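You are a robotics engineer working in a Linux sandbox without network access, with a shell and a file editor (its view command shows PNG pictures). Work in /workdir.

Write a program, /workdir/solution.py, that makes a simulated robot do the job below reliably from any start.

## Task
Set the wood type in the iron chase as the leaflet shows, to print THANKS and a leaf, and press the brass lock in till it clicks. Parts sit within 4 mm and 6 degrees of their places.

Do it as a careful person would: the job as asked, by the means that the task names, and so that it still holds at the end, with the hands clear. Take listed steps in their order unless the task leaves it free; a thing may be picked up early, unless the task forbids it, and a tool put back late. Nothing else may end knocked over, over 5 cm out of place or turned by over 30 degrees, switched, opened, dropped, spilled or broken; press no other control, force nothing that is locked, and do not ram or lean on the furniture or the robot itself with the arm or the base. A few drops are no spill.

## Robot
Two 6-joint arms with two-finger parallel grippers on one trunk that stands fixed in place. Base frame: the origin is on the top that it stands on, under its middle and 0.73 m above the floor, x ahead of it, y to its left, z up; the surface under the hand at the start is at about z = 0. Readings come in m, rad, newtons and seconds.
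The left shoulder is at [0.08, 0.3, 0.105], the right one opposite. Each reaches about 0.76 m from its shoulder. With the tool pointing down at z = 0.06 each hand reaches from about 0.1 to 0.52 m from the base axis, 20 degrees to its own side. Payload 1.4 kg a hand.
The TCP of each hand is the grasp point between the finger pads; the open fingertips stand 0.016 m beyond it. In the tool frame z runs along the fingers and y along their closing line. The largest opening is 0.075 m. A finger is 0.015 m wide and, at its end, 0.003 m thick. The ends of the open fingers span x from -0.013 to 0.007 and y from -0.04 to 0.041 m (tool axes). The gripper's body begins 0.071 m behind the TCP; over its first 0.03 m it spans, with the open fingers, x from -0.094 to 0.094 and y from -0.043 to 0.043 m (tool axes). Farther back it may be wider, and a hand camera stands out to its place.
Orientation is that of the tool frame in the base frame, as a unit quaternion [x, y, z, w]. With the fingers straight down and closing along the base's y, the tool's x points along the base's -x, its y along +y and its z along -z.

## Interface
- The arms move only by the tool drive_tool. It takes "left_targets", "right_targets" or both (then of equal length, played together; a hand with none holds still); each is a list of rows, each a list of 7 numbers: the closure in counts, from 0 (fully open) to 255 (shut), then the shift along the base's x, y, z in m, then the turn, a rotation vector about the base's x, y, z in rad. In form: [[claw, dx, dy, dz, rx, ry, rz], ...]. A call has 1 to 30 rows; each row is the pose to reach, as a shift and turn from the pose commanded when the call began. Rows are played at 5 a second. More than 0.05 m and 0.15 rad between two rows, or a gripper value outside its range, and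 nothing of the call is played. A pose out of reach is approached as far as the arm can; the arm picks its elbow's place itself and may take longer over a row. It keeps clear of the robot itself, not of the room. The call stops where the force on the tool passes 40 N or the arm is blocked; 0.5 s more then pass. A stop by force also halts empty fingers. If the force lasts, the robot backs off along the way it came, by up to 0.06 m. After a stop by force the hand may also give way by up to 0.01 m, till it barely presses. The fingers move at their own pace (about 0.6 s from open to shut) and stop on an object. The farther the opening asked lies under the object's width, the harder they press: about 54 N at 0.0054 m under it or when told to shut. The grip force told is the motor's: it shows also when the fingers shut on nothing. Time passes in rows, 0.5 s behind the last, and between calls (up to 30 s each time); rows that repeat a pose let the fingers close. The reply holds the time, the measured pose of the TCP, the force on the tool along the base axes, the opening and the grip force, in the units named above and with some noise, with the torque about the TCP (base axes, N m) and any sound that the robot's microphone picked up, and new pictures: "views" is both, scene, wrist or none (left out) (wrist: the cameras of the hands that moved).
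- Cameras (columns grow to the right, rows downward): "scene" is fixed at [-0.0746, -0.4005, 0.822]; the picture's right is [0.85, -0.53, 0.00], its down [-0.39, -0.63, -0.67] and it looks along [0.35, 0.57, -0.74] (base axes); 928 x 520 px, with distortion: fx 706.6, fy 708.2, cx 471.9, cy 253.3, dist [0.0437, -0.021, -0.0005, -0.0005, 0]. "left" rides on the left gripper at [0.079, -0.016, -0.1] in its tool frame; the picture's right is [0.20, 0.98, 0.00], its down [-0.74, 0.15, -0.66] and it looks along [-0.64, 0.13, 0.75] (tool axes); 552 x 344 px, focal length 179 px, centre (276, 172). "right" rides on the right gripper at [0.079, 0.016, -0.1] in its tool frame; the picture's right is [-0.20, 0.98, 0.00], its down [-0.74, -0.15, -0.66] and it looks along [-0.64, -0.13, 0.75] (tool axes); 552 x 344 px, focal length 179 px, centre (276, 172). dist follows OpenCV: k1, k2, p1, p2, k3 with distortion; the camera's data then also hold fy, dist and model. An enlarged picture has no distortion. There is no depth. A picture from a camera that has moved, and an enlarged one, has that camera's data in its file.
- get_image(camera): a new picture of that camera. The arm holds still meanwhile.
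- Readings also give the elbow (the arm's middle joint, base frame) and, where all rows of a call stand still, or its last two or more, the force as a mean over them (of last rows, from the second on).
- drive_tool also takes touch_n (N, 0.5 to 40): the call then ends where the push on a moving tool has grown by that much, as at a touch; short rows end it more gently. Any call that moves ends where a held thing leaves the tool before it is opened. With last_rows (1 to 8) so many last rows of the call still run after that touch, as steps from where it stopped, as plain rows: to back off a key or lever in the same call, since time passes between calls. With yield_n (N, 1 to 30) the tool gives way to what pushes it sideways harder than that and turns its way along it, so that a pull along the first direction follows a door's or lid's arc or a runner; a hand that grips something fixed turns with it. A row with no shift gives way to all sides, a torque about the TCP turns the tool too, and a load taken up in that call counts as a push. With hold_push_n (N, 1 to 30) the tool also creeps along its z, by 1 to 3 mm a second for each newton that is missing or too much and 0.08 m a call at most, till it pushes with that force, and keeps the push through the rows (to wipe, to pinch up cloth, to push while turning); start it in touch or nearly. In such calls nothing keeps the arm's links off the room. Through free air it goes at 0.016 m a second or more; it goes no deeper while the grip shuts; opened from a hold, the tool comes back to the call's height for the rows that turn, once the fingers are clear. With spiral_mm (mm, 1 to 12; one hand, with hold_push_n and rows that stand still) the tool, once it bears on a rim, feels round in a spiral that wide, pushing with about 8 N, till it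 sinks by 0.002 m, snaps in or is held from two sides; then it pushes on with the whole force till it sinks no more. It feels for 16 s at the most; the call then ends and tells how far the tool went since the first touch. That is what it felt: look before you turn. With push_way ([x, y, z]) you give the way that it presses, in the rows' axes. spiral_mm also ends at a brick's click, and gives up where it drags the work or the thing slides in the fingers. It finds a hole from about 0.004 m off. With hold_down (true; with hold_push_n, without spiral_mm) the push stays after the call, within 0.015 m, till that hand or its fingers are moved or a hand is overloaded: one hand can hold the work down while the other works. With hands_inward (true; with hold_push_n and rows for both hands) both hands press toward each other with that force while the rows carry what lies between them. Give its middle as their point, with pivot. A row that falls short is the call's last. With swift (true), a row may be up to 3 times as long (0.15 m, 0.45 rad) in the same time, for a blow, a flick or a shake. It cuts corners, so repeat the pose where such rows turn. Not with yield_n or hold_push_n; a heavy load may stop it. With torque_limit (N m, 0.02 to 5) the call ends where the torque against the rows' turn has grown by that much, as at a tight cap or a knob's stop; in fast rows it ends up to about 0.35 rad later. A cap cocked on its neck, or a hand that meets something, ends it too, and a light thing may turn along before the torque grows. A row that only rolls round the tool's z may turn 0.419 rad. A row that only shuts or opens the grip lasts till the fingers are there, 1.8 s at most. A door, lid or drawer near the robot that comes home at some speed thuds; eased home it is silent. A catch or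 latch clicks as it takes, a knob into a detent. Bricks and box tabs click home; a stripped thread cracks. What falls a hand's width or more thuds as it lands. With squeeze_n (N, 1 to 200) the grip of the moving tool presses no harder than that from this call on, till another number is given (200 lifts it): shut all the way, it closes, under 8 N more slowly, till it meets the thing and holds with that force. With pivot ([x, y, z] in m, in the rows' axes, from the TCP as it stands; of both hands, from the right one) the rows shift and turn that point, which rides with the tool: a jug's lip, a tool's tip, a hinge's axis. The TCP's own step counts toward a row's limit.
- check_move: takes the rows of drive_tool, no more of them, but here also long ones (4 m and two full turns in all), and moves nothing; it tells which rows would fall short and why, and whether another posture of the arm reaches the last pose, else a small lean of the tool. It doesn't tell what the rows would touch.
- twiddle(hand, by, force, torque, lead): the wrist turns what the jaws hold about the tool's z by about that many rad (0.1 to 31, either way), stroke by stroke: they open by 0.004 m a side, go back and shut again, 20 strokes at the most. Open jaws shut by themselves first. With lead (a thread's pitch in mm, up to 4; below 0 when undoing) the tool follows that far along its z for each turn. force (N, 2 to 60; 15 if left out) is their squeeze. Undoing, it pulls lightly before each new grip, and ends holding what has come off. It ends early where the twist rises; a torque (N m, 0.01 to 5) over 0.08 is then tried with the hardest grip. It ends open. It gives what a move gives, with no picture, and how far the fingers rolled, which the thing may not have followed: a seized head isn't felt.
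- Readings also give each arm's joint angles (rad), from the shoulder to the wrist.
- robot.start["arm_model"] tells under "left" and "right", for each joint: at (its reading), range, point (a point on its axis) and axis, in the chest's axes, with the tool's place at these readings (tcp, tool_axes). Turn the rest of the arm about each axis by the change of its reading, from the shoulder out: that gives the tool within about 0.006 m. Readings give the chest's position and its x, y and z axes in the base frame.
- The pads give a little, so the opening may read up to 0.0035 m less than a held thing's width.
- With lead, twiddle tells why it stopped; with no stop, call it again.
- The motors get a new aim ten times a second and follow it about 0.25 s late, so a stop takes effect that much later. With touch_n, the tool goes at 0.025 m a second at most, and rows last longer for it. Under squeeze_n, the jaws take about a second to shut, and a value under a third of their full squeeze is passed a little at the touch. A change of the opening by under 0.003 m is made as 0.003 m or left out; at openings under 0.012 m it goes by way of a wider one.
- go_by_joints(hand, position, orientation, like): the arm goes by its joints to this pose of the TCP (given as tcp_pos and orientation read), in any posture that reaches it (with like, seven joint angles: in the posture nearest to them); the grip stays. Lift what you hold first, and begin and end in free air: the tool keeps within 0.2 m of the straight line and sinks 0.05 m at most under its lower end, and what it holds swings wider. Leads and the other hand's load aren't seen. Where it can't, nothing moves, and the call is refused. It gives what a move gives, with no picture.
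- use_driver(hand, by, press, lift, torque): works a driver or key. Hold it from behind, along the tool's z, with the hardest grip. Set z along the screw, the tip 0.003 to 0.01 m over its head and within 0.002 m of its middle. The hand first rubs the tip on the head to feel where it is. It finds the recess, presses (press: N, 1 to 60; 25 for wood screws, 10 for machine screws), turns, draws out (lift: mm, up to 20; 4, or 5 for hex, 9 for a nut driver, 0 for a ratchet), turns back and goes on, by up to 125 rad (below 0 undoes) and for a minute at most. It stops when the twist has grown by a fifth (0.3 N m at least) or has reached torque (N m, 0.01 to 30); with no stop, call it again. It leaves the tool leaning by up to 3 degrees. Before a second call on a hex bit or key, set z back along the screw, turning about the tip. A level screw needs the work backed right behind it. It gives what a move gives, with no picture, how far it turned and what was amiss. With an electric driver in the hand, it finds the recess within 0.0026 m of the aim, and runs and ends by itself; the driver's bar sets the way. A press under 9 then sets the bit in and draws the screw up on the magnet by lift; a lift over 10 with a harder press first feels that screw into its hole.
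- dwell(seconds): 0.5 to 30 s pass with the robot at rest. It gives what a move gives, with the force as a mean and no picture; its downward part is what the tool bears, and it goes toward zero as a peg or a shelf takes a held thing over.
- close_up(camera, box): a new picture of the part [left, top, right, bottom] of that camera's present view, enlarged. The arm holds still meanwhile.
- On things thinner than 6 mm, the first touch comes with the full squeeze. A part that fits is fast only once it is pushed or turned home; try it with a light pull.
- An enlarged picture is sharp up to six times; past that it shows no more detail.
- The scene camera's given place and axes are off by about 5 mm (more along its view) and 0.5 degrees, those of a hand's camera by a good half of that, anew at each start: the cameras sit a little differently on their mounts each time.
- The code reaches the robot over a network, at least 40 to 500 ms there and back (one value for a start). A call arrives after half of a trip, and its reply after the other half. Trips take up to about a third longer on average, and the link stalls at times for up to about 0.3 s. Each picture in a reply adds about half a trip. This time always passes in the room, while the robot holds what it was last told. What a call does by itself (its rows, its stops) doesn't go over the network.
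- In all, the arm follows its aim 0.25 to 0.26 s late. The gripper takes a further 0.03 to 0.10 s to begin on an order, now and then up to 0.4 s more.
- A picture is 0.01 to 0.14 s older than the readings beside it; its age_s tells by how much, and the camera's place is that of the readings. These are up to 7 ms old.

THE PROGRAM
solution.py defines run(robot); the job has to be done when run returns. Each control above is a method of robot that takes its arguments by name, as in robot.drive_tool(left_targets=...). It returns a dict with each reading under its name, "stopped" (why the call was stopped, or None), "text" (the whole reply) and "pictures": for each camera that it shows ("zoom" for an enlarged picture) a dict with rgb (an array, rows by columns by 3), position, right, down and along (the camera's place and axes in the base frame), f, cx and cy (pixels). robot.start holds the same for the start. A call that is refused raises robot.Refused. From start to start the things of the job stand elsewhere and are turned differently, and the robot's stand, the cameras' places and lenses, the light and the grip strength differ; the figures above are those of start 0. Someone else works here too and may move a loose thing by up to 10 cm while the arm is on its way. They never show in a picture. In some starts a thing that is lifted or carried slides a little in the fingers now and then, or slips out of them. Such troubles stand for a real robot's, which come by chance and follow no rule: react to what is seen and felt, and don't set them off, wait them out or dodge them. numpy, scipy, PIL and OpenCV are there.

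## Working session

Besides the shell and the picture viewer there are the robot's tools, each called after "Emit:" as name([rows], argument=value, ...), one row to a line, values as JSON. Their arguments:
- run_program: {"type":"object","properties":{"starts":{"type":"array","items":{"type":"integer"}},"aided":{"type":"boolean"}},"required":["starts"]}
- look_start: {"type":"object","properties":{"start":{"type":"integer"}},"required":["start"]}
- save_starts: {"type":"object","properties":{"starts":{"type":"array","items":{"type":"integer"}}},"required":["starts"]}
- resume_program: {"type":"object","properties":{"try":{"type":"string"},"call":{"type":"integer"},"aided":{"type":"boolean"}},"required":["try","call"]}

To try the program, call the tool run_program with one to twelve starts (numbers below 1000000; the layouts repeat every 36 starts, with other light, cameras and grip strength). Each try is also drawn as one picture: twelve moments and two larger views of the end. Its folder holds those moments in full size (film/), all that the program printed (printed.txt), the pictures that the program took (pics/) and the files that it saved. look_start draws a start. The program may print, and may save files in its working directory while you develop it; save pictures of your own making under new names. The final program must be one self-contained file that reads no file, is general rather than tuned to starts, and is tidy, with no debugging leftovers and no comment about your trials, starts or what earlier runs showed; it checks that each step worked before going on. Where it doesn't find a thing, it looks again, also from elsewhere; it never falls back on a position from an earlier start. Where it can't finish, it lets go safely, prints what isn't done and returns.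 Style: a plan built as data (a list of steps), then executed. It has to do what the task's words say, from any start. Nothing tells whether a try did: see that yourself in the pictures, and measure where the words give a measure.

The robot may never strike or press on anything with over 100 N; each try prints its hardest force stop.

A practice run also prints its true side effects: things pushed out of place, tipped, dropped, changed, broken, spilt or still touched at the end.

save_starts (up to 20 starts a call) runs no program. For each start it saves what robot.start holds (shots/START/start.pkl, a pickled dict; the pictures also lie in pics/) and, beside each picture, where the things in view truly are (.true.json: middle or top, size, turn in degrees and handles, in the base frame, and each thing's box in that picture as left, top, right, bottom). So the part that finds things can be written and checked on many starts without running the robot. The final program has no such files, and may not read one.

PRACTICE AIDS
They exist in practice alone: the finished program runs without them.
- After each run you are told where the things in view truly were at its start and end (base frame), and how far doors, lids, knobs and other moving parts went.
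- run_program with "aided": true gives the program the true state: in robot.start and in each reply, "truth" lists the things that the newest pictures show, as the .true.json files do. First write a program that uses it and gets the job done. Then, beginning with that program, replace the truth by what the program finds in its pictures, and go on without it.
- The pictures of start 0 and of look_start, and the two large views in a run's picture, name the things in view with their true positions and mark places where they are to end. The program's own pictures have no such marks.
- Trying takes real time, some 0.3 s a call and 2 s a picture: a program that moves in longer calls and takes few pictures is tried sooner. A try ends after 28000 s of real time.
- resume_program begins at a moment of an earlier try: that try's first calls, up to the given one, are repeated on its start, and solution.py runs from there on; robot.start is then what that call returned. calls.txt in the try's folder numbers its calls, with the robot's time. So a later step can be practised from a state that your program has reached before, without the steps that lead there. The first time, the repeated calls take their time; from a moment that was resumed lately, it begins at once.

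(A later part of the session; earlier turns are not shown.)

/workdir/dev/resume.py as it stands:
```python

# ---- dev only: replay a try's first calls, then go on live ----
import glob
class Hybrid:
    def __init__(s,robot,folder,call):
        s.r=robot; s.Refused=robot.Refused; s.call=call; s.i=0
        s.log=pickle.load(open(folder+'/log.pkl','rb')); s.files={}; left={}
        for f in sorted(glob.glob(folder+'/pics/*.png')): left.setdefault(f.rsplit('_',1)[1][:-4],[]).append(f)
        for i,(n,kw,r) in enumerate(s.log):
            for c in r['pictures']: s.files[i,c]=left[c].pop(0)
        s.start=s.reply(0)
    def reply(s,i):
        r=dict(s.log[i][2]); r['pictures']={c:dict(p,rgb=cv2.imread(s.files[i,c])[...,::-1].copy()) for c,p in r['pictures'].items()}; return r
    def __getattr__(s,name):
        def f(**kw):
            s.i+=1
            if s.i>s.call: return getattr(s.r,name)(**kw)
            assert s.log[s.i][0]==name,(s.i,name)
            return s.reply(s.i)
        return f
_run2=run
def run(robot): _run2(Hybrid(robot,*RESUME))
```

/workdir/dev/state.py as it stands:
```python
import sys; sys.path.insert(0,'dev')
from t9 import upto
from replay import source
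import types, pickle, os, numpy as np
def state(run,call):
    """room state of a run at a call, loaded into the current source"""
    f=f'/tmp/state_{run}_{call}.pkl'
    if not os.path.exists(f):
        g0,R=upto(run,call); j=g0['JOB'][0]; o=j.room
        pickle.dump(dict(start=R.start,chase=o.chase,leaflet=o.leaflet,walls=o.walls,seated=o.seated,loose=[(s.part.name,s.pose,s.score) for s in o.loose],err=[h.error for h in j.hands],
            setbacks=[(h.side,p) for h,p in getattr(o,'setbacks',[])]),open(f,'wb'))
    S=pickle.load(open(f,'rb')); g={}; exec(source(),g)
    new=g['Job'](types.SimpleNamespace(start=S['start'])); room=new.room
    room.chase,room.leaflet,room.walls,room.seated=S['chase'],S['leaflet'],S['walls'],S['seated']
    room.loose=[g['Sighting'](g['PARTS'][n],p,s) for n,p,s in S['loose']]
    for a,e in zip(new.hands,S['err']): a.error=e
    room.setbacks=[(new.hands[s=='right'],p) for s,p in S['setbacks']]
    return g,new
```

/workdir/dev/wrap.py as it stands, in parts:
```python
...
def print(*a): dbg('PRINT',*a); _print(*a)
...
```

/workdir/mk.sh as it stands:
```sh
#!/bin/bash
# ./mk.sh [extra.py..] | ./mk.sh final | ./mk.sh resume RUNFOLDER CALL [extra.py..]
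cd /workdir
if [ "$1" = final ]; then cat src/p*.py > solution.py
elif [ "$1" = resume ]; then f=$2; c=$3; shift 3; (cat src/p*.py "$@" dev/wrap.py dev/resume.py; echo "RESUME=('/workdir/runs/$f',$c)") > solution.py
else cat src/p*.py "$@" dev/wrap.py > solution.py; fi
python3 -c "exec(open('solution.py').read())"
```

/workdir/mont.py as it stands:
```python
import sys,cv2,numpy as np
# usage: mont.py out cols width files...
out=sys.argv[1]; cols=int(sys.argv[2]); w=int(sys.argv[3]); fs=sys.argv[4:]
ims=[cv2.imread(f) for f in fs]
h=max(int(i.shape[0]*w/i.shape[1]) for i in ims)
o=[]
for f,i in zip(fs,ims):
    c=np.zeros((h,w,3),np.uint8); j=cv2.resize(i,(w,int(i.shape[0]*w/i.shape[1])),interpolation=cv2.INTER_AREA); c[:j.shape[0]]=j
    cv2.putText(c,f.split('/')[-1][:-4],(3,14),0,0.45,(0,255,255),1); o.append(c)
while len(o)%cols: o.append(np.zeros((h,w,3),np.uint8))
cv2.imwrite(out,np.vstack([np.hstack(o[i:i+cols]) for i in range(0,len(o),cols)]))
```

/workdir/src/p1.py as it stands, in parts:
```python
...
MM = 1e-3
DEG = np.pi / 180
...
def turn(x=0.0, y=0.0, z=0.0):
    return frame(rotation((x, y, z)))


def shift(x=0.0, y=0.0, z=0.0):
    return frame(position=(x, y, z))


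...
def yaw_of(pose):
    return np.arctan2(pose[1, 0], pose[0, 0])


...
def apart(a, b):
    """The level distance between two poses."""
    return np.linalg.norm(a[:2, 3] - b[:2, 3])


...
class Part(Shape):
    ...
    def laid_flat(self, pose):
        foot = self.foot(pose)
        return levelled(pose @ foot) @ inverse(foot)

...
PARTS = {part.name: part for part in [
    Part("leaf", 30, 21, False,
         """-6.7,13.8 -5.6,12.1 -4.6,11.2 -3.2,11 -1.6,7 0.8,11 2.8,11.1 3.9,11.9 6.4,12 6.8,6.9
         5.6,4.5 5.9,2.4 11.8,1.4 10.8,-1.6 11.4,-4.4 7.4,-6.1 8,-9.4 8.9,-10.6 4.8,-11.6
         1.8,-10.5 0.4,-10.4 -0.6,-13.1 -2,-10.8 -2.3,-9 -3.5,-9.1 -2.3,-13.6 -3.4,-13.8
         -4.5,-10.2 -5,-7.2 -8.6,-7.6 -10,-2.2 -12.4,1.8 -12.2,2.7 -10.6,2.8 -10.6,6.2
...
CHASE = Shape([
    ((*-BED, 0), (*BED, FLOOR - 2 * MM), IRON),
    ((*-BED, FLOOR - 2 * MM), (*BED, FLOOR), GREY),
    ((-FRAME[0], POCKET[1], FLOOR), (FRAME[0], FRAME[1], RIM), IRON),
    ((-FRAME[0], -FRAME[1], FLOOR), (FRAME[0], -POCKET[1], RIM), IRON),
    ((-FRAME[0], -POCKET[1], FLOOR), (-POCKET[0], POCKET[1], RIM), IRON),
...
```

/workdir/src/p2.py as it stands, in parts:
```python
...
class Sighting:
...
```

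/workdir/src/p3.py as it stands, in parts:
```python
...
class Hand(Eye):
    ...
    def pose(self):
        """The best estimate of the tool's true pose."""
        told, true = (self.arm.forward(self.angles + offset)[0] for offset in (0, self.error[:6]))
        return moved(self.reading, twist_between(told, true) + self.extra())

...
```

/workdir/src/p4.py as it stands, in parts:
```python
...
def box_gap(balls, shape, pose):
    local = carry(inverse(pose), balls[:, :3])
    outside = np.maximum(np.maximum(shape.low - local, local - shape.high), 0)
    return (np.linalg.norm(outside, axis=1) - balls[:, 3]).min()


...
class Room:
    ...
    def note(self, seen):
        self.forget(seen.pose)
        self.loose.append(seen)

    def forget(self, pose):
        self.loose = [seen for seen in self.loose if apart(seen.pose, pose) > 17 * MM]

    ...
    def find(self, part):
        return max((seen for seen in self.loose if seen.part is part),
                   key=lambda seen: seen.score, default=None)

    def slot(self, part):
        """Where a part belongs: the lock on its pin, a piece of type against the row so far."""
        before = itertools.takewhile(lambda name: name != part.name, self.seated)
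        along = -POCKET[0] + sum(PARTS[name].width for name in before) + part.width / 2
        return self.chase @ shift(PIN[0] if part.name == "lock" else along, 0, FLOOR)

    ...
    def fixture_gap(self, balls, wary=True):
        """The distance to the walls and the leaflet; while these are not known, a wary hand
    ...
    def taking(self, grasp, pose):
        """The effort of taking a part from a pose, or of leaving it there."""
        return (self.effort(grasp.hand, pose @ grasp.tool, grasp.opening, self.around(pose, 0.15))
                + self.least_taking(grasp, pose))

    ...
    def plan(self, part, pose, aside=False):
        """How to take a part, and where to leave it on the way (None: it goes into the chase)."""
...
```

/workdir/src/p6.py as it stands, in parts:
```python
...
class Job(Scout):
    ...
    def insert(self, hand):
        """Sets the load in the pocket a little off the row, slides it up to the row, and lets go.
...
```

```bash
cd /workdir && cat > dev/t26.py <<'EOF'
"""offline: plan -> stopover -> plan chain for random places of a part"""
import sys; sys.path.insert(0,'dev')
from state import *
import time
run,call,seed,N=sys.argv[1],int(sys.argv[2]),int(sys.argv[3]),int(sys.argv[4])
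g,j=state(run,call); globals().update(g); room=j.room
rng=np.random.default_rng(seed)
chase0,leaf0,walls0=room.chase.copy(),room.leaflet.copy(),dict(room.walls)
print('chase',chase0[:3,3].round(3),'leaflet',leaf0[:3,3].round(3),{k:w[:3,3].round(3) for k,w in walls0.items()})
bad=0
for n in range(N):
    cy=rng.choice([0.11,0.2,0.3,0.4,0.46,0.51,0.53]); cx=rng.choice([0.29,0.34])
    d=shift(cx-chase0[0,3],cy-chase0[1,3])
    room.chase=d@chase0; room.leaflet=shift(cx+rng.uniform(0.2,0.26)-0.095-leaf0[0,3],cy+rng.uniform(-.1,.1)-leaf0[1,3])@leaf0
    room.walls={k:d@w for k,w in walls0.items()}
    room.setbacks=[]; room.clutter=[]; room.seated={}; room.loose=[]
    for h in j.hands: h.error=np.r_[rng.normal(0,1,6)*DEG,rng.normal(0,5,2)*MM,np.zeros(len(h.error)-8)]
    names=list(PARTS); k=rng.integers(8)
    for nm in names[:k]: room.seated[nm]=room.slot(PARTS[nm])
    for nm in names[k:]:
        while True:
            x,y=cx+rng.uniform(-.24,.17),cy+rng.uniform(-.35,.33)
            b=np.array([[x,y,0.01,0]])
            if np.hypot(x-cx,y-cy)>0.36 or np.hypot(x-.062,y-.3)<0.08 or np.hypot(x,y)<0.11: continue
            if box_gap(b,CHASE,room.chase)<0.04 or room.fixture_gap(b)<0.03: continue
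            if np.hypot(x-0.062,y-0.3)>0.52 and np.hypot(x-0.062,y+0.3)>0.52: continue
            if any(apart(s.pose,shift(x,y))<0.06 for s in room.loose): continue
            break
        room.note(Sighting(PARTS[nm],shift(x,y)@turn(z=rng.uniform(0,6.3)),1.0))
    part=PARTS[names[k]]; pose=room.find(part).pose; text=f"chase({cx},{cy}) {part.name} ({pose[0,3]:.3f},{pose[1,3]:.3f},{yaw_of(pose)/DEG:.0f})"; t0=time.time()
    ok=False
    for hop in range(6):
        try: grasp,stop=room.plan(part,pose)
        except Trouble as t:
            text+=f' TROUBLE {t}'; 
            if not room.find(part): break
            continue
        text+=f" {grasp.hand.side[0]} e{room.taking(grasp,pose):.1f}"
        if stop is None: ok=True; break
        room.forget(pose); pose=part.laid_flat(stop); room.note(Sighting(part,pose,1.0)); text+=f" ->({pose[0,3]:.2f},{pose[1,3]:.2f})"
    bad+=not ok
    if not ok or hop>1 or time.time()-t0>15: print('ok ' if ok else 'BAD',text,f'{time.time()-t0:.0f}s',flush=True)
print('bad',bad,'of',N)
EOF
ls runs | tail -8; (timeout 560 python3 dev/t26.py 028_start46 250 1 120 > /tmp/o1.txt 2>&1 &) ; sleep 45; timeout 500 python3 dev/t26.py 028_start46 250 2 120 > /tmp/o2.txt 2>&1; cat /tmp/o1.txt /tmp/o2.txt
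```

```text
027_start46
027_start82
027_start88
027_start89
028_start118
028_start46
028_start82
028_start89
N: the N is no longer at (0.306, 0.354, 0.000); trying again
chase [0.3 0.5 0.0] leaflet [0.4 0.5 0.0] {1: array([0.3, 0.9, 0.0])}
bad 0 of 120
chase [0.28  0.512 0.   ] leaflet [0.438 0.488 0.   ] {1: array([0.266, 0.886, 0.   ])}
bad 0 of 120
```

```bash
cd /workdir && ./mk.sh
```

```text
(no output)
```

Emit:
run_program(starts=[46,154,190,91], aided=true)

```text
start 46: the program ran to its end; ended at 597 s after 563 calls; force stops 0; side effects: none; picture: runs/029_start46/film.png
truly, at the start (base frame, m): leaf block middle [0.061, 0.65, 0.012], turned 7.0 degrees; letter s block middle [0.367, 0.486, 0.012], turned 115.0 degrees; letter k block middle [0.218, 0.451, 0.012], turned -155.0 degrees; letter n block middle [0.311, 0.35, 0.012], turned 19.0 degrees; letter a block middle [0.326, 0.229, 0.012], turned -111.0 degrees; letter h block middle [0.366, 0.635, 0.012], turned -44.0 degrees; brass lock middle [0.128, 0.251, 0.011], turned -158.0 degrees; leaf pane middle [0.43, -0.264, 0.01], turned -93.0 degrees; leaf pane middle [0.295, -0.276, 0.01], turned 38.0 degrees; leaf pane middle [0.429, 0.172, 0.01], turned 134.0 degrees; leaf pane middle [0.295, 0.165, 0.01], turned 91.0 degrees; thanks type leaflet middle [0.539, 0.491, 0.133], turned -79.0 degrees; leaf pane middle [0.194, -0.258, 0.01], turned -94.0 degrees; leaf pane middle [0.43, 0.093, 0.01], turned 35.0 degrees; leaf pane middle [0.315, 0.093, 0.01], turned -165.0 degrees; leaf frame middle [0.31, -0.092, 0.006], turned -90.0 degrees
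truly, at the end (base frame, m): leaf block middle [0.29, 0.59, 0.024], turned -90.0 degrees; letter s block middle [0.29, 0.565, 0.024], turned 90.0 degrees; letter k block middle [0.29, 0.544, 0.024], turned -90.0 degrees; letter n block middle [0.29, 0.521, 0.024], turned 90.0 degrees; letter a block middle [0.29, 0.496, 0.024], turned -90.0 degrees; letter h block middle [0.29, 0.472, 0.024], turned -90.0 degrees; letter t block middle [0.29, 0.449, 0.024], turned -90.0 degrees; brass lock middle [0.128, 0.251, 0.011], turned -158.0 degrees; leaf pane middle [0.295, -0.276, 0.01], turned 38.0 degrees; leaf pane middle [0.194, -0.258, 0.01], turned -94.0 degrees; leaf pane middle [0.295, 0.165, 0.01], turned 91.0 degrees; leaf pane middle [0.187, 0.159, 0.01], turned 89.0 degrees; leaf pane middle [0.43, -0.264, 0.01], turned -93.0 degrees; leaf frame middle [0.31, -0.092, 0.006], turned -90.0 degrees; iron chase middle [0.29, 0.51, 0.012], turned -90.0 degrees; leaf pane middle [0.429, 0.172, 0.01], turned 134.0 degrees
K: the K does not sit as it should; trying again
lock: the right hand has no clear way to (0.125, 0.238, 0.027); trying again
lock: there is less room around the lock than it seemed; trying again
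lock: the right hand has no clear way to (0.123, 0.242, 0.027); trying again
lock: the lock is no longer at (0.121, 0.248, 0.000); trying again
lock: the right hand has no clear way to (0.124, 0.241, 0.027); trying again
lock: the lock is no longer at (0.120, 0.248, 0.000); trying again
lock: the left hand has no clear way to (0.123, 0.242, 0.027); trying again
lock: the lock is no longer at (0.121, 0.248, 0.000); trying again
set: the lock could not be found; trying again
lock: the left hand has no clear way to (0.125, 0.239, 0.027); trying again
lock: the lock is no longer at (0.122, 0.245, 0.000); trying again
lock: the lock is no longer at (0.122, 0.245, 0.000); trying again
lock: the lock is no longer at (0.122, 0.245, 0.000); trying again
lock: the lock is no longer at (0.122, 0.245, 0.000); trying again
lock: the lock is no longer at (0.122, 0.245, 0.000); trying again
lock: the lock is no longer at (0.122, 0.245, 0.000); trying again
lock: the lock is no longer at (0.122, 0.245, 0.000); trying again
set: the lock could not be found; trying again
lock: the lock is no longer at (0.122, 0.245, 0.000); trying again
lock: the lock is no longer at (0.122, 0.245, 0.000); trying again
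lock: the lock is no longer at (0.122, 0.245, 0.000); trying again
lock: the lock is no longer at (0.122, 0.245, 0.000); trying again
lock: the lock is no longer at (0.122, 0.245, 0.000); trying again
lock: the lock is no longer at (0.122, 0.245, 0.000); trying again
lock: the lock is no longer at (0.122, 0.245, 0.000); trying again
lock: the lock is no longer at (0.122, 0.245, 0.000); trying again
Stopped: the lock could not be found. Not done: set lock, press lock, inspect.

start 154: the program ran to its end; ended at 547 s after 498 calls; force stops 0; side effects: none; picture: runs/029_start154/film.png
truly, at the start (base frame, m): leaf block middle [0.061, 0.65, 0.012], turned 7.0 degrees; letter s block middle [0.367, 0.486, 0.012], turned 115.0 degrees; letter k block middle [0.218, 0.451, 0.012], turned -155.0 degrees; letter n block middle [0.311, 0.35, 0.012], turned 19.0 degrees; letter a block middle [0.326, 0.229, 0.012], turned -111.0 degrees; letter h block middle [0.366, 0.635, 0.012], turned -44.0 degrees; letter t block middle [0.169, 0.622, 0.012], turned 142.0 degrees; leaf pane middle [0.43, -0.264, 0.01], turned -93.0 degrees; leaf pane middle [0.295, -0.276, 0.01], turned 38.0 degrees; leaf pane middle [0.429, 0.172, 0.01], turned 134.0 degrees; leaf pane middle [0.295, 0.165, 0.01], turned 91.0 degrees; thanks type leaflet middle [0.539, 0.491, 0.133], turned -79.0 degrees; leaf pane middle [0.194, -0.258, 0.01], turned -94.0 degrees; leaf pane middle [0.43, 0.093, 0.01], turned 35.0 degrees; leaf pane middle [0.315, 0.093, 0.01], turned -165.0 degrees; leaf frame middle [0.31, -0.092, 0.006], turned -90.0 degrees
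truly, at the end (base frame, m): leaf block middle [0.29, 0.59, 0.024], turned -90.0 degrees; letter s block middle [0.289, 0.565, 0.024], turned 90.0 degrees; letter k block middle [0.29, 0.544, 0.024], turned -90.0 degrees; letter n block middle [0.29, 0.521, 0.024], turned 90.0 degrees; letter a block middle [0.29, 0.496, 0.024], turned -90.0 degrees; letter h block middle [0.29, 0.472, 0.024], turned -90.0 degrees; letter t block middle [0.29, 0.449, 0.024], turned -90.0 degrees; brass lock middle [0.29, 0.426, 0.023], turned 90.0 degrees; leaf pane middle [0.295, -0.276, 0.01], turned 38.0 degrees; leaf pane middle [0.194, -0.258, 0.01], turned -94.0 degrees; leaf pane middle [0.295, 0.165, 0.01], turned 91.0 degrees; leaf pane middle [0.187, 0.159, 0.01], turned 89.0 degrees; leaf pane middle [0.43, -0.264, 0.01], turned -93.0 degrees; leaf frame middle [0.31, -0.092, 0.006], turned -90.0 degrees; iron chase middle [0.29, 0.51, 0.012], turned -90.0 degrees; leaf pane middle [0.315, 0.093, 0.01], turned -165.0 degrees
T: the T does not sit as it should; trying again
lock: there is less room around the lock than it seemed; trying again
lock: the right hand has no clear way to (0.128, 0.246, 0.027); trying again
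lock: the right hand has no clear way to (0.128, 0.246, 0.027); trying again
The type is set and the lock has clicked home.

start 190: the program ran to its end; ended at 480 s after 471 calls; force stops 0; side effects: none; picture: runs/029_start190/film.png
truly, at the start (base frame, m): leaf block middle [0.061, 0.65, 0.012], turned 7.0 degrees; letter s block middle [0.367, 0.486, 0.012], turned 115.0 degrees; letter k block middle [0.218, 0.451, 0.012], turned -155.0 degrees; letter n block middle [0.311, 0.35, 0.012], turned 19.0 degrees; letter a block middle [0.326, 0.229, 0.012], turned -111.0 degrees; letter h block middle [0.366, 0.635, 0.012], turned -44.0 degrees; letter t block middle [0.169, 0.622, 0.012], turned 142.0 degrees; brass lock middle [0.128, 0.251, 0.011], turned -158.0 degrees; leaf pane middle [0.43, -0.264, 0.01], turned -93.0 degrees; leaf pane middle [0.295, -0.276, 0.01], turned 38.0 degrees; leaf pane middle [0.429, 0.172, 0.01], turned 134.0 degrees; leaf pane middle [0.295, 0.165, 0.01], turned 91.0 degrees; thanks type leaflet middle [0.539, 0.491, 0.133], turned -79.0 degrees; leaf pane middle [0.194, -0.258, 0.01], turned -94.0 degrees; leaf pane middle [0.43, 0.093, 0.01], turned 35.0 degrees; leaf pane middle [0.315, 0.093, 0.01], turned -165.0 degrees
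truly, at the end (base frame, m): leaf block middle [0.29, 0.59, 0.024], turned -90.0 degrees; letter s block middle [0.289, 0.565, 0.024], turned 90.0 degrees; letter k block middle [0.29, 0.544, 0.024], turned -90.0 degrees; letter n block middle [0.29, 0.521, 0.024], turned 90.0 degrees; letter a block middle [0.29, 0.496, 0.024], turned -90.0 degrees; letter h block middle [0.29, 0.472, 0.024], turned -90.0 degrees; letter t block middle [0.289, 0.45, 0.024], turned -90.0 degrees; brass lock middle [0.29, 0.426, 0.023], turned -90.0 degrees; leaf pane middle [0.295, -0.276, 0.01], turned 38.0 degrees; leaf pane middle [0.194, -0.258, 0.01], turned -94.0 degrees; leaf pane middle [0.295, 0.165, 0.01], turned 91.0 degrees; leaf pane middle [0.187, 0.159, 0.01], turned 89.0 degrees; leaf pane middle [0.43, -0.264, 0.01], turned -93.0 degrees; iron chase middle [0.29, 0.51, 0.012], turned -90.0 degrees; leaf frame middle [0.31, -0.092, 0.006], turned -90.0 degrees; leaf pane middle [0.429, 0.172, 0.01], turned 134.0 degrees
leaf: the leaf is no longer at (0.049, 0.640, 0.000); trying again
lock: the right hand has no clear way to (0.126, 0.240, 0.027); trying again
lock: the right hand has no clear way to (0.126, 0.240, 0.027); trying again
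The type is set and the lock has clicked home.

start 91: the program ran to its end; ended at 555 s after 501 calls; force stops 0; side effects: none; picture: runs/029_start91/film.png
truly, at the start (base frame, m): leaf block middle [0.509, 0.322, 0.012], turned 64.0 degrees; letter s block middle [0.327, -0.042, 0.012], turned -135.0 degrees; letter k block middle [0.26, 0.079, 0.012], turned 8.0 degrees; letter n block middle [0.223, -0.162, 0.012], turned 144.0 degrees; letter a block middle [0.143, 0.062, 0.012], turned -23.0 degrees; letter h block middle [0.394, 0.271, 0.012], turned -146.0 degrees; letter t block middle [0.244, 0.27, 0.012], turned 126.0 degrees; brass lock middle [0.383, -0.121, 0.011], turned -152.0 degrees; leaf pane middle [0.365, -0.307, 0.01], turned -165.0 degrees; leaf pane middle [0.48, -0.307, 0.01], turned 35.0 degrees; leaf pane middle [0.345, -0.235, 0.01], turned 91.0 degrees; leaf pane middle [0.479, -0.228, 0.01], turned 134.0 degrees; leaf pane middle [0.25, -0.329, 0.01], turned 74.0 degrees; iron chase middle [0.34, 0.11, 0.012], turned -90.0 degrees; large silicone mat middle [0.36, -0.49, 0.001], turned -90.0 degrees; leaf frame middle [0.36, -0.492, 0.006], turned -90.0 degrees
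truly, at the end (base frame, m): leaf block middle [0.341, 0.19, 0.024], turned -90.0 degrees; letter s block middle [0.341, 0.165, 0.024], turned 90.0 degrees; letter k block middle [0.341, 0.144, 0.024], turned -90.0 degrees; letter n block middle [0.341, 0.121, 0.024], turned -90.0 degrees; letter a block middle [0.341, 0.096, 0.024], turned -90.0 degrees; letter h block middle [0.341, 0.072, 0.024], turned 90.0 degrees; letter t block middle [0.34, 0.05, 0.024], turned -90.0 degrees; brass lock middle [0.34, 0.026, 0.023], turned -90.0 degrees; leaf pane middle [0.25, -0.329, 0.01], turned 74.0 degrees; leaf pane middle [0.237, -0.241, 0.01], turned 89.0 degrees; leaf pane middle [0.365, -0.307, 0.01], turned -165.0 degrees; leaf pane middle [0.345, -0.235, 0.01], turned 91.0 degrees; iron chase middle [0.34, 0.11, 0.012], turned -90.0 degrees; large silicone mat middle [0.36, -0.49, 0.001], turned -90.0 degrees; leaf frame middle [0.36, -0.492, 0.006], turned -90.0 degrees; leaf pane middle [0.48, -0.307, 0.01], turned 35.0 degrees
The type is set and the lock has clicked home.
```

```bash
cd /workdir && awk '/===== lock/{f=1} f' runs/029_start46/dbg.txt | cut -c1-220 | head -90
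```

```text
[375] ===== lock 
[376] plan lock (122,245,0 23d t0) right y90 lean45 w22/22 g8 c0 e2.8 via (175,218,3 -0d t9) cpu 28
[380] TEXT right hand would fall short: row 16, 17 (row 16: the arm would meet the robot's body; short by 0.008 m and 0.017 rad; no clear pos
[381] TEXT right hand would fall short: row 18, 19 (row 18: the arm would meet the robot's body; short by 0.016 m and 0.0 rad; no clear postu
[382] TEXT right hand would fall short: row 20, 21 (row 20: the arm would meet the robot's body; short by 0.016 m and 0.0 rad; no clear postu
[383] TEXT right hand would fall short: row 21, 22 (row 21: the arm would meet the robot's body; short by 0.014 m and 0.0 rad; no clear postu
[384] TEXT right hand would fall short: row 21, 22 (row 21: the arm would meet the robot's body; short by 0.014 m and 0.0 rad; no clear postu
[385] TEXT right hand would fall short: row 11, 12, 13, 14, 15, 16, 17, 21, 22 (row 11: the arm would meet the robot's body; short by 0.005 m
[385] PRINT lock: the right hand has no clear way to (0.125, 0.238, 0.027); trying again
[386] plan lock (122,245,0 23d t0) left y0 lean38 w32/32 g4 c1.5 e5.2 via (200,371,0 90d t2) cpu 30
[392]   id left {lock0.90} lock:1.00/153 -> lock 0.97 (120,249,-2 24d t1) TRUE lock [128 251  11] -158d t0
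[392] PRINT lock: there is less room around the lock than it seemed; trying again
[393] plan lock (120,249,0 24d t0) right y90 lean45 w22/22 g8 c0 e6.9 via (175,222,3 -0d t9) cpu 31
[396] TEXT right hand would fall short: row 15, 16 (row 15: the arm would meet the robot's body; short by 0.01 m and 0.017 rad; no clear post
[397] TEXT right hand would fall short: row 18, 19 (row 18: the arm would meet the robot's body; short by 0.02 m and 0.0 rad; no clear postur
[398] TEXT right hand would fall short: row 20, 21 (row 20: the arm would meet the robot's body; short by 0.02 m and 0.0 rad; no clear postur
[399] TEXT right hand would fall short: row 21, 22 (row 21: the arm would meet the robot's body; short by 0.018 m and 0.0 rad; no clear postu
[400] TEXT right hand would fall short: row 21, 22 (row 21: the arm would meet the robot's body; short by 0.018 m and 0.0 rad; no clear postu
[401] TEXT right hand would fall short: row 11, 12, 13, 14, 15, 16, 17, 21, 22 (row 11: the arm would meet the robot's body; short by 0.013 m
[401] PRINT lock: the right hand has no clear way to (0.123, 0.242, 0.027); trying again
[402] plan lock (120,249,0 24d t0) left y0 lean38 w32/32 g4 c3 e6.1 via (200,374,0 90d t2) cpu 32
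[407]   id left {lock0.84} lock:1.00/98 -> lock 0.93 (121,248,-1 24d t0) TRUE lock [128 251  11] -158d t0
[409]   id left {lock0.85} <0.78t0 0.78t108 0.76t72> -> None at [120.8 248.4] TRUE lock [128 251  11] -158d t0
[409] PRINT lock: the lock is no longer at (0.121, 0.248, 0.000); trying again
[412] study left (130,254,64 -155d t142) reg True chase (278,513,0 -88d t0) leaflet (434,483,0 15d t0) walls [886] [0.33, 0.25, 1.0]
[413]   id left {lock0.84} lock:1.00/94 -> lock 0.93 (121,248,-1 24d t0) TRUE lock [128 251  11] -158d t0
[413] plan lock (121,248,0 24d t0) right y90 lean45 w22/22 g8 c0 e10.9 via (175,221,3 -0d t9) cpu 35
[416] TEXT right hand would fall short: row 16 (row 16: the arm would meet the robot's body; short by 0.022 m and 0.035 rad; no clear posture
[417] TEXT right hand would fall short: row 18, 19 (row 18: the arm would meet the robot's body; short by 0.021 m and 0.0 rad; no clear postu
[418] TEXT right hand would fall short: row 20, 21 (row 20: the arm would meet the robot's body; short by 0.021 m and 0.0 rad; no clear postu
[419] TEXT right hand would fall short: row 21, 22 (row 21: the arm would meet the robot's body; short by 0.02 m and 0.0 rad; no clear postur
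[420] TEXT right hand would fall short: row 21, 22 (row 21: the arm would meet the robot's body; short by 0.019 m and 0.0 rad; no clear postu
[421] TEXT right hand would fall short: row 11, 12, 13, 14, 15, 16, 17, 21, 22 (row 11: the arm would meet the robot's body; short by 0.014 m
[421] PRINT lock: the right hand has no clear way to (0.124, 0.241, 0.027); trying again
[422] plan lock (121,248,0 24d t0) left y0 lean38 w32/32 g4 c3 e9.7 via (200,373,0 90d t2) cpu 36
[427]   id left {lock0.90} lock:1.00/108 -> lock 0.96 (120,248,-1 24d t0) TRUE lock [128 251  11] -158d t0
[430]   id left {lock0.84} <0.78t0 0.77t108 0.75t72> -> None at [120.5 248.3] TRUE lock [128 251  11] -158d t0
[430] PRINT lock: the lock is no longer at (0.120, 0.248, 0.000); trying again
[433] study left (129,255,64 -156d t142) reg True chase (278,513,0 -88d t0) leaflet (434,483,0 15d t0) walls [886] [0.33, 0.25, 1.0]
[434]   id left {lock0.83} lock:1.00/89 -> lock 0.92 (121,248,-1 24d t0) TRUE lock [128 251  11] -158d t0
[434] plan lock (121,248,0 24d t0) left y-90 lean38 w22/22 g8 c0 e11.4 via (200,373,1 60d t2) cpu 37
[436] TEXT left hand would fall short: row 15 (row 15: the arm would meet the robot's body; short by 0.01 m and 0.0 rad; no clear posture rea
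[437] TEXT left hand would fall short: row 15 (row 15: the arm would meet the robot's body; short by 0.01 m and 0.0 rad; no clear posture rea
[438] TEXT left hand would fall short: row 15, 16, 17, 18, 19, 20, 21, 22, 23 (row 15: the arm would meet the robot's body; short by 0.001 m 
[439] TEXT left hand would fall short: row 11, 12, 13, 16 (row 11: joint 4 at its end (1 is at the shoulder); short by 0.004 m and 0.122 rad;
[440] TEXT left hand would fall short: row 11, 12, 13, 16 (row 11: joint 4 at its end (1 is at the shoulder); short by 0.004 m and 0.122 rad;
[440] PRINT lock: the left hand has no clear way to (0.123, 0.242, 0.027); trying again
[441] plan lock (121,248,0 24d t0) left y0 lean30 w32/32 g4 c3 e12.5 via (200,373,0 90d t0) cpu 39
[445]   id left {lock0.71} <0.66t108 0.64t0 0.61t90> -> None at [120.8 248.3] TRUE lock [128 251  11] -158d t0
[445] PRINT lock: the lock is no longer at (0.121, 0.248, 0.000); trying again
[445] PRINT set: the lock could not be found; trying again
[446] ===== lock 
[448] study left (130,253,65 -156d t150) reg True chase (278,513,0 -88d t0) leaflet (434,483,0 15d t0) walls [886] [0.33, 0.25, 1.0]
[449] study scene  reg True chase (278,513,0 -88d t0) leaflet (434,483,0 15d t0) walls [886] [0.33, 0.25, 1.0]
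[450]   id scene {lock0.92} lock:1.00/152 -> lock 0.96 (123,257,-13 23d t1) TRUE lock [128 251  11] -158d t0
[450] plan lock (122,245,0 23d t0) left y-90 lean38 w22/22 g8 c0 e12.4 via (200,370,1 60d t2) cpu 41
[452] TEXT left hand would fall short: row 15 (row 15: the arm would meet the robot's body; short by 0.009 m and 0.0 rad; no clear posture re
[453] TEXT left hand would fall short: row 16, 17, 18, 19, 20, 21, 22, 23 (row 16: the arm would meet the robot's body; short by 0.001 m and 
[454] TEXT left hand would fall short: row 15 (row 15: the arm would meet the robot's body; short by 0.009 m and 0.0 rad; no clear posture re
[455] TEXT left hand would fall short: row 12, 13, 16 (row 12: joint 4 at its end (1 is at the shoulder); short by 0.005 m and 0.157 rad; no 
[456] TEXT left hand would fall short: row 12, 13, 16 (row 12: joint 4 at its end (1 is at the shoulder); short by 0.005 m and 0.157 rad; no 
[456] PRINT lock: the left hand has no clear way to (0.125, 0.239, 0.027); trying again
[457] plan lock (122,245,0 23d t0) left y0 lean30 w32/32 g4 c3 e10.2 via (200,370,0 90d t0) cpu 42
[461]   id left {lock0.71} <0.63t0 0.63t108 0.62t72> -> None at [122.2 245.2] TRUE lock [128 251  11] -158d t0
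[461] PRINT lock: the lock is no longer at (0.122, 0.245, 0.000); trying again
[463] study left (131,250,66 -157d t150) reg True chase (278,513,0 -88d t0) leaflet (434,483,0 15d t0) walls [886] [0.33, 0.25, 1.0]
[464] study scene  reg True chase (278,513,0 -88d t0) leaflet (434,483,0 15d t0) walls [886] [0.33, 0.25, 1.0]
[465]   id scene {lock0.92} lock:1.00/152 -> lock 0.96 (123,258,-13 23d t1) TRUE lock [128 251  11] -158d t0
[465] plan lock (122,245,0 23d t0) left y0 lean30 w32/32 g4 c3 e10.2 via (200,370,0 90d t0) cpu 44
[468]   id left {lock0.69} <0.63t0 0.63t108 0.61t72> -> None at [122.2 245.2] TRUE lock [128 251  11] -158d t0
[468] PRINT lock: the lock is no longer at (0.122, 0.245, 0.000); trying again
[470] study left (132,249,66 -157d t150) reg True chase (278,513,0 -88d t0) leaflet (434,483,0 15d t0) walls [886] [0.33, 0.25, 1.0]
[471] study scene  reg True chase (278,513,0 -88d t0) leaflet (434,483,0 15d t0) walls [886] [0.33, 0.25, 1.0]
[472]   id scene {lock0.92} lock:1.00/152 -> lock 0.96 (123,257,-13 23d t0) TRUE lock [128 251  11] -158d t0
[472] plan lock (122,245,0 23d t0) left y0 lean30 w32/32 g4 c3 e10.2 via (200,370,0 90d t0) cpu 45
[475]   id left {lock0.71} <0.65t0 0.65t108 0.63t72> -> None at [122.2 245.2] TRUE lock [128 251  11] -158d t0
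[475] PRINT lock: the lock is no longer at (0.122, 0.245, 0.000); trying again
[477] study left (132,249,66 -157d t150) reg True chase (278,513,0 -88d t0) leaflet (434,483,0 15d t0) walls [886] [0.33, 0.25, 1.0]
[478] study scene  reg True chase (278,513,0 -88d t0) leaflet (434,483,0 15d t0) walls [886] [0.33, 0.25, 1.0]
[479]   id scene {lock0.92} lock:1.00/152 -> lock 0.96 (123,257,-13 23d t1) TRUE lock [128 251  11] -158d t0
[479] plan lock (122,245,0 23d t0) left y0 lean30 w32/32 g4 c3 e10.2 via (200,370,0 90d t0) cpu 47
[482]   id left {lock0.70} <0.63t0 0.62t108 0.62t72> -> None at [122.2 245.2] TRUE lock [128 251  11] -158d t0
[482] PRINT lock: the lock is no longer at (0.122, 0.245, 0.000); trying again
[484] study left (132,249,66 -157d t150) reg True chase (278,513,0 -88d t0) leaflet (434,483,0 15d t0) walls [886] [0.33, 0.25, 1.0]
[485] study scene  reg True chase (278,513,0 -88d t0) leaflet (434,483,0 15d t0) walls [886] [0.33, 0.25, 1.0]
[486]   id scene {lock0.92} lock:1.00/152 -> lock 0.97 (123,258,-13 23d t0) TRUE lock [128 251  11] -158d t0
[486] plan lock (122,245,0 23d t0) left y0 lean30 w32/32 g4 c3 e10.2 via (200,370,0 90d t0) cpu 49
[489]   id left {lock0.72} <0.64t0 0.63t108 0.63t72> -> None at [122.2 245.2] TRUE lock [128 251  11] -158d t0
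[489] PRINT lock: the lock is no longer at (0.122, 0.245, 0.000); trying again
[491] study left (133,250,66 -157d t150) reg True chase (278,513,0 -88d t0) leaflet (434,483,0 15d t0) walls [886] [0.33, 0.25, 1.0]
```

```bash
cd /workdir && cat src/p5.py
```

```text
# ---------------------------------------------------------------------------------------------
# Finding things
# ---------------------------------------------------------------------------------------------

SEEN, SURE = 0.55, 0.8      # scores from which a sighting counts, and needs no second look


def cube(point, half):
    return point + grid([-half, half], [-half, half], [-15 * MM, 15 * MM])


def locate(view, shape, guess, covariance, others=()):
    """Fits a shape near a guess: straight away if it is close, else after a search."""
    fits = [fit(view, shape, guess, 4 * covariance, others)]
    if fits[0].support < 0.85:
        start = search(view, shape, guess, covariance, others)
        fits.append(fit(view, shape, start, 4 * covariance, others))
    return max(fits, key=lambda found: found.support)


class Scout:
    """Moves the hands about, and keeps the room's record up to date with the three cameras."""

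    def __init__(self, robot):
        self.scene, self.hands = Scene(robot), [Hand(robot, "left"), Hand(robot, "right")]
        self.room = Room(self.hands)
        self.busy = None            # the hand that is away from its resting place
        self.evidence = {}          # how well the chase, the leaflet and the walls have shown

    # -- moving about --

    def travel(self, hand, goal):
        """Takes a hand over everything to a pose, or to travelling height above it."""
        if self.busy not in (None, hand):
            self.rest(self.busy)
        self.busy, above = hand, hand.lifted(goal)
        hand.rise()
        routes = self.room.routes(hand, hand.lifted(hand.pose), above)
        route = next((poses for poses in routes if hand.can_follow([*poses, goal])), None)
        if route is None:
            self.room.setbacks.append((hand, goal))
            raise Trouble(f"the {hand.side} hand has no clear way to {where(goal)}")
        hand.follow(route)
        if np.linalg.norm(twist_between(hand.pose, above)[3:]) > 6 * MM:
            hand.settle(above, tolerance=6 * MM, tries=2)
        hand.command = hand.reading

    def arrives(self, hand, lookout):
        """Takes an open hand to a place to look from; returns whether it got there."""
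        try:
            self.travel(hand, lookout)
        except Trouble:
            return False
        hand.grip(WIDEST)
        hand.calibrate()
        return True

    def rest(self, hand):
        self.travel(hand, hand.home)
        self.busy = None

    def look_about(self, centre, radius):
        """Takes the hands to one lookout after another, each time to see most of what has not
        been seen around a centre.  Yields each hand when it is there, then the scene camera."""
        room = self.room
        cells = np.array([cell for cell in grid(TABLE_X[::12], TABLE_Y[::12], [15 * MM])
                          if room.on_table(cell)])
        wanted = np.exp(-np.linalg.norm(cells[:, :2] - centre[:2], axis=1) / radius)
        ways, shown = room.lookouts(cells)
        for _ in range(16):
            gains = shown @ wanted * [1 if hand is self.busy else 0.7 for hand, _ in ways]
            easy = (i for i in np.argsort(-gains) if room.strain(*ways[i], WIDEST) < EASY)
            best = next(easy, None)
            if best is None:
                return
            (hand, pose), seen = ways[best], shown[best].copy()
            shown[best] = False
            if room.leaflet is not None:
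                self.register(hand)
            if self.arrives(hand, pose):
                yield hand
                yield self.scene
                wanted[seen] *= 0.05

    # -- the things that stay put --

    def survey(self, _):
        """Finds the chase, the leaflet, the walls and the parts, from scratch."""
        if self.busy:
            self.rest(self.busy)
        self.scene.unlearn()
        for hand in self.hands:
            hand.unlearn()
            hand.line(hand.home, step=30 * MM)
            hand.calibrate()
        room = self.room = Room(self.hands)
        self.evidence = {}
        for eye in itertools.chain([self.scene], self.look_about(np.array([0.3, 0]), 0.4)):
            self.study(eye, eye.look())
            if room.chase is not None and self.evidence.get("leaflet", 0) > 0.2:
                break
        if room.chase is None:
            raise Trouble("the chase was not seen from anywhere")
        middle = room.chase[:3, 3]
        for hand in sorted(self.hands, key=lambda hand: np.linalg.norm(hand.arm.base - middle)):
            self.register(hand)
            if "chase" in self.evidence:
                break
        else:
            raise Trouble(f"from close by, no chase shows at {where(room.chase)}")
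        self.search(room.unset(), middle)

    def study(self, eye, view):
        """Looks for the chase, the leaflet and the walls in a wide view."""
        room = self.room
        if room.chase is None or not eye.registered:
            found = find_chase(view, (0.6 if eye is self.scene else 3) * DEG, room.chase)
            if found and room.chase is None:
                room.chase = levelled(eye.learn(view, found, levelled(found.pose), STANDING))
                eye.learn(view, fit(view, CHASE, room.chase, spread(1 * DEG, 3 * MM)), room.chase)
                eye.registered = True
            elif found:
                flipped = found.pose[:3, 0] @ room.chase[:3, 0] < 0
                eye.learn(view, found, room.chase @ turn(z=np.pi * flipped))
                eye.registered = True
        if not eye.registered:
            return
        if self.evidence.get("leaflet", 0) < 0.3:
            foot, score = find_leaflet(view)
            if score > self.evidence.get("leaflet", 0.14):
                room.leaflet, self.evidence["leaflet"] = foot, score
        for side in (-1, 1):
            distance, depth = find_wall(view, room.chase, side)
            wall = room.chase @ turn(z=np.pi * (side < 0)) @ shift(x=distance + 10 * MM)
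            key = round(wall[1, 0])
            if wall[:3, 3] @ wall[:3, 0] > 0.43 and depth > self.evidence.get(key, 0.06):
                room.walls[key], self.evidence[key] = wall, depth

    def register(self, hand):
        """Has a hand look at the chase from close by, to learn how its own readings err."""
        if hand.oriented:
            return
        hand.oriented, room = True, self.room
        poses = [tool_pose(room.chase[:3, 3] + turn(z=yaw)[:3, :3] @ (-back, 0, LOOK_HIGH), yaw)
                 for back in (0.05, 0.09, 0.14, 0.2, 0.27, 0.35, 0.45)
                 for yaw in (yaw_of(room.chase) + np.pi / 2, hand.arm.bearing(room.chase[:3, 3]))]
        for pose in [pose for pose in poses if room.strain(hand, pose, WIDEST) < 0.5][:3]:
            if not self.arrives(hand, pose):
                continue
            hand.registered = False
            self.study(hand, hand.look())
            if hand.registered:
                view = hand.look(carry(room.chase, CHASE.corners * 1.15))
                if self.sight_chase(hand, view):
                    self.evidence["chase"] = 1.0
                    if not room.seated:
                        self.find_pin(view)
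                    return

    def sight_chase(self, hand, view):
        """Learns where a hand is from the chase; returns whether that showed as expected."""
        chase = self.room.chase
        covariance = hand.uncertainty(chase[:3, 3]) + spread(0.1 * DEG, 0.3 * MM)
        found = locate(view, CHASE, chase, covariance, self.room.bodies()[1:] + hand.bodies())
        good = found.support > 0.6 and found.count > 40
        if good:
            hand.learn(view, found, chase)
        return good

    def follow_chase(self, hand):
        """Sights the chase in a wide view, and notes its new place if it has been moved."""
        room, view = self.room, hand.look()
        if self.sight_chase(hand, view):
            return
        view.hide_bodies(hand.bodies(), 2 * MM)
        found = find_chase(view, 1 * DEG, room.chase)
        if found is None:
            raise Trouble(f"the chase does not show at {where(room.chase)}")
        flipped = found.pose[:3, 0] @ room.chase[:3, 0] < 0
        move = levelled(found.pose) @ turn(z=np.pi * flipped) @ inverse(room.chase)
        room.chase = move @ room.chase
        room.seated = {name: move @ pose for name, pose in room.seated.items()}
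        hand.learn(view, found, room.chase)

    def find_pin(self, view):
        """Turns the chase's frame round if the brass pin shows at its other end."""
        patch = plane(*[np.arange(-3, 3.1, 0.5) * MM] * 2, 0).reshape(-1, 3) + PIN
        here, there = (view.at(view.wood * view.clear, view.project(carry(pose, patch))).mean()
                       for pose in (self.room.chase, self.room.chase @ turn(z=np.pi)))
        if there > here + 0.2:
            self.room.chase = self.room.chase @ turn(z=np.pi)

    # -- the parts --

    def confirm(self, eye, view, part, guess, tilt, depth):
        """A sighting of a part whose colour, outline and edges agree with a guess, or None.
        The guess may be off by about `tilt`, and by `depth` along the line of sight."""
        if not part.tints[0] < view.tint(carry(guess, part.corners)) < part.tints[1]:
            return None
        swing, ray = eye.uncertainty(guess[:3, 3]), (guess[:3, 3] - view.eye) / view.eye[2]
        covariance = spread((tilt, tilt, max(tilt, 4 * DEG)), (2 * MM, 2 * MM, 0.5 * MM))
        covariance[:2, :2] += swing[:2, :2]
        covariance[3:, 3:] += (swing[5, 5] + depth ** 2) * np.outer(ray, ray)
        found = locate(view, part, guess, covariance, self.room.around(guess))
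        likeness = match(view, carry(found.pose, part.middle), part, [found.pose], 1)[0].score
        score = ((likeness + found.support) / 2 - 0.04 * (tilt_of(found.pose) > 1)
                 - 0.15 * (not self.room.could_rest(part, found.pose))
                 - 30 * max(0, self.room.sunk(part, found.pose) - 3 * MM))
        if found.support > 0.8 and found.count > 40 and score > SEEN:
            return Sighting(part, found.pose, score, found)
        return None

    def identify(self, eye, view, spot, reach, fallen=None):
        """Which part lies near a spot, and how; None if none does.  All stand upright on the
        table, but the part `fallen` may lie any way up."""
        guesses = recognise(view, spot, self.room.unset(), reach)
        sightings = best_first(self.confirm(eye, view, guess.part, guess.pose, 0.3 * DEG, 0)
                               for guess in guesses[:3]
                               if guess.score > max(0.3, guesses[0].score - 0.15))
        over_chase = self.room.over_chase(spot)
        plain = sightings and sightings[0].score > 0.85 and not over_chase
        if fallen and not plain and view.tint(cube(spot, (8 + reach) * MM)):
            ray = spot - view.eye
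            spot = spot + ray * ((28 if over_chase else 13) * MM - spot[2]) / ray[2]
            sightings += [self.confirm(eye, view, fallen, guess.pose, 6 * DEG, 8 * MM)
                          for guess in recognise_fallen(view, spot, fallen, reach)
                          if guess.score > 0.3]
        return next(iter(best_first(sightings)), None)

    def record(self, view, seen):
        """Notes a sighting from afar, unless there is a better one of that spot."""
        part, room = seen.part, self.room
        if part.lies_flat(seen.pose):
            ray = seen.pose[:3, 3] - view.eye
            seen.pose = part.laid_flat(shift(*-ray * part.lowest(seen.pose) / ray[2]) @ seen.pose)
        rivals = [old for old in room.loose if apart(old.pose, seen.pose) < 17 * MM]
        if all(old.score < seen.score + 0.1 for old in rivals):
            room.note(seen)

    def scan(self, eye, fallen):
        """Looks closely at everything of a part's colour that an eye sees and that isn't known."""
        room, view, zoom = self.room, eye.look(), None
        self.study(eye, view)
        if not eye.registered:
            return
        if room.leaflet is not None:
            half, slant = LEAFLET_HALF_WIDTH, LEAFLET_SLANT
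            view.hide(carry(leaflet_face(room.leaflet),
                            [(-half, 0, 0), (half, 0, 0), (half, slant, 0), (-half, slant, 0)]))
        known = [(seen.part, seen.pose) for seen in room.loose if self.sure(seen)]
        known += [(PARTS[name], pose) for name, pose in room.seated.items()]
        view.hide_bodies(known, 4 * MM)
        for spot in [spot for spot in wood_spots(view) if room.on_table(spot)][:14]:
            if not 0.7 < view.tint(cube(spot, 12 * MM)) < 2.7:
                continue
            if zoom is None or not zoom.inside(zoom.project(cube(spot, 25 * MM))).all():
                zoom = eye.look(cube(spot, 40 * MM))
            missing = None if self.sure(room.find(fallen)) else fallen
            seen = self.identify(eye, zoom, spot, 12, missing)
            if seen:
                self.record(zoom, seen)

    def sure(self, seen):
        return seen is not None and seen.score > SURE and seen is self.room.find(seen.part)

    def search(self, parts, centre, fallen=None):
        """Looks from one place after another till these parts have been seen; returns whether
        they were."""
        first = [eye for eye in (self.busy, self.scene) if eye]
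        eyes = itertools.chain(first, self.look_about(centre, 0.1 if fallen else 0.2))
        while not all(self.room.find(part) for part in parts):
            eye = next(eyes, None)
            if eye is None:
                return False
            self.scan(eye, fallen)
        return True

    def sight(self, hand, part, pose, reach):
        """Looks again at a loose part from close by; returns its pose, or raises if it is gone."""
        room, spot, seen = self.room, carry(pose, part.middle), None
        view = hand.look(cube(spot, (20 + reach) * MM))
        if tilt_of(pose) > 1 * DEG or not part.lies_flat(pose):
            guess = match(view, spot, part, [pose], reach)[0].pose
            seen = self.confirm(hand, view, part, guess, 3 * DEG, 3 * MM)
        if not seen or seen.score < SURE:
            other = self.identify(hand, view, spot, reach, part)
            seen = other if not seen or (other and other.score > seen.score + 0.05) else seen
        room.forget(pose)
        if seen:
            seen.pose = seen.part.nearest(self.anchor(hand, view, seen.part, seen.fit), pose)
            room.note(seen)
        if not seen or seen.part is not part:
            raise Trouble(f"the {part.name} is no longer at {where(pose)}")
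        if angle_between(seen.pose, pose) > 25 * DEG:
            raise Trouble(f"the {part.name} lies otherwise than it seemed")
        return seen.pose

    @staticmethod
    def anchor(hand, view, part, found):
        """The pose of a fitted part.  If it lies on the table, the hand learns from that."""
        if not part.lies_flat(found.pose):
            return found.pose
        return part.laid_flat(hand.learn(view, found, part.laid_flat(found.pose), STANDING))

    def make_out(self, seen):
        """Looks at a fallen part from all sides, to tell which way its face is turned."""
        part, stand = seen.part, seen.pose @ seen.part.foot(seen.pose)
        poses = [stand @ turn(z=quarter * np.pi / 2) @ inverse(foot)
                 for foot in part.feet for quarter in range(4)]
        scores = np.array([0.03 * pose[2, 2] for pose in poses])
        for quarter in range(4):
            way = self.room.side_view(part, seen.pose, yaw_of(stand) + quarter * np.pi / 2)
            if way:
                self.register(way[0])
            if way and self.arrives(*way):
                spot = carry(seen.pose, part.middle)
                view = way[0].look(cube(spot, 35 * MM))
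                scores += [like.score + hole_shows(view, like)
                           for like in match(view, spot, part, poses, 10)]
        if scores.max() > SEEN:
            self.room.note(Sighting(part, poses[scores.argmax()], 1.0, all_round=True))
```

```bash
cd /workdir && cat dev/pics.py | head -20; python3 dev/pics.py 029_start46 405 446
```

```text
import sys,pickle,glob,os
run,a,b=sys.argv[1],int(sys.argv[2]),int(sys.argv[3])
L=pickle.load(open(f'runs/{run}/log.pkl','rb')); F=sorted(glob.glob(f'runs/{run}/pics/*zoom.png'),key=lambda f:int(os.path.basename(f).split('_')[0]))
calls=[i for i,l in enumerate(L) if l[0]=='close_up']
sel=[(c,f) for c,f in zip(calls,F) if a<=c<=b]
print([(c,os.path.basename(f)[:4]) for c,f in sel],len(calls),len(F))
os.system(f"python3 mont.py m.png {sys.argv[4] if len(sys.argv)>4 else 3} {sys.argv[5] if len(sys.argv)>5 else 480} "+' '.join(f for c,f in sel))
[(407, '451_'), (409, '453_'), (412, '456_'), (413, '457_'), (427, '471_'), (430, '474_'), (433, '478_'), (434, '479_'), (445, '490_')] 219 219
```

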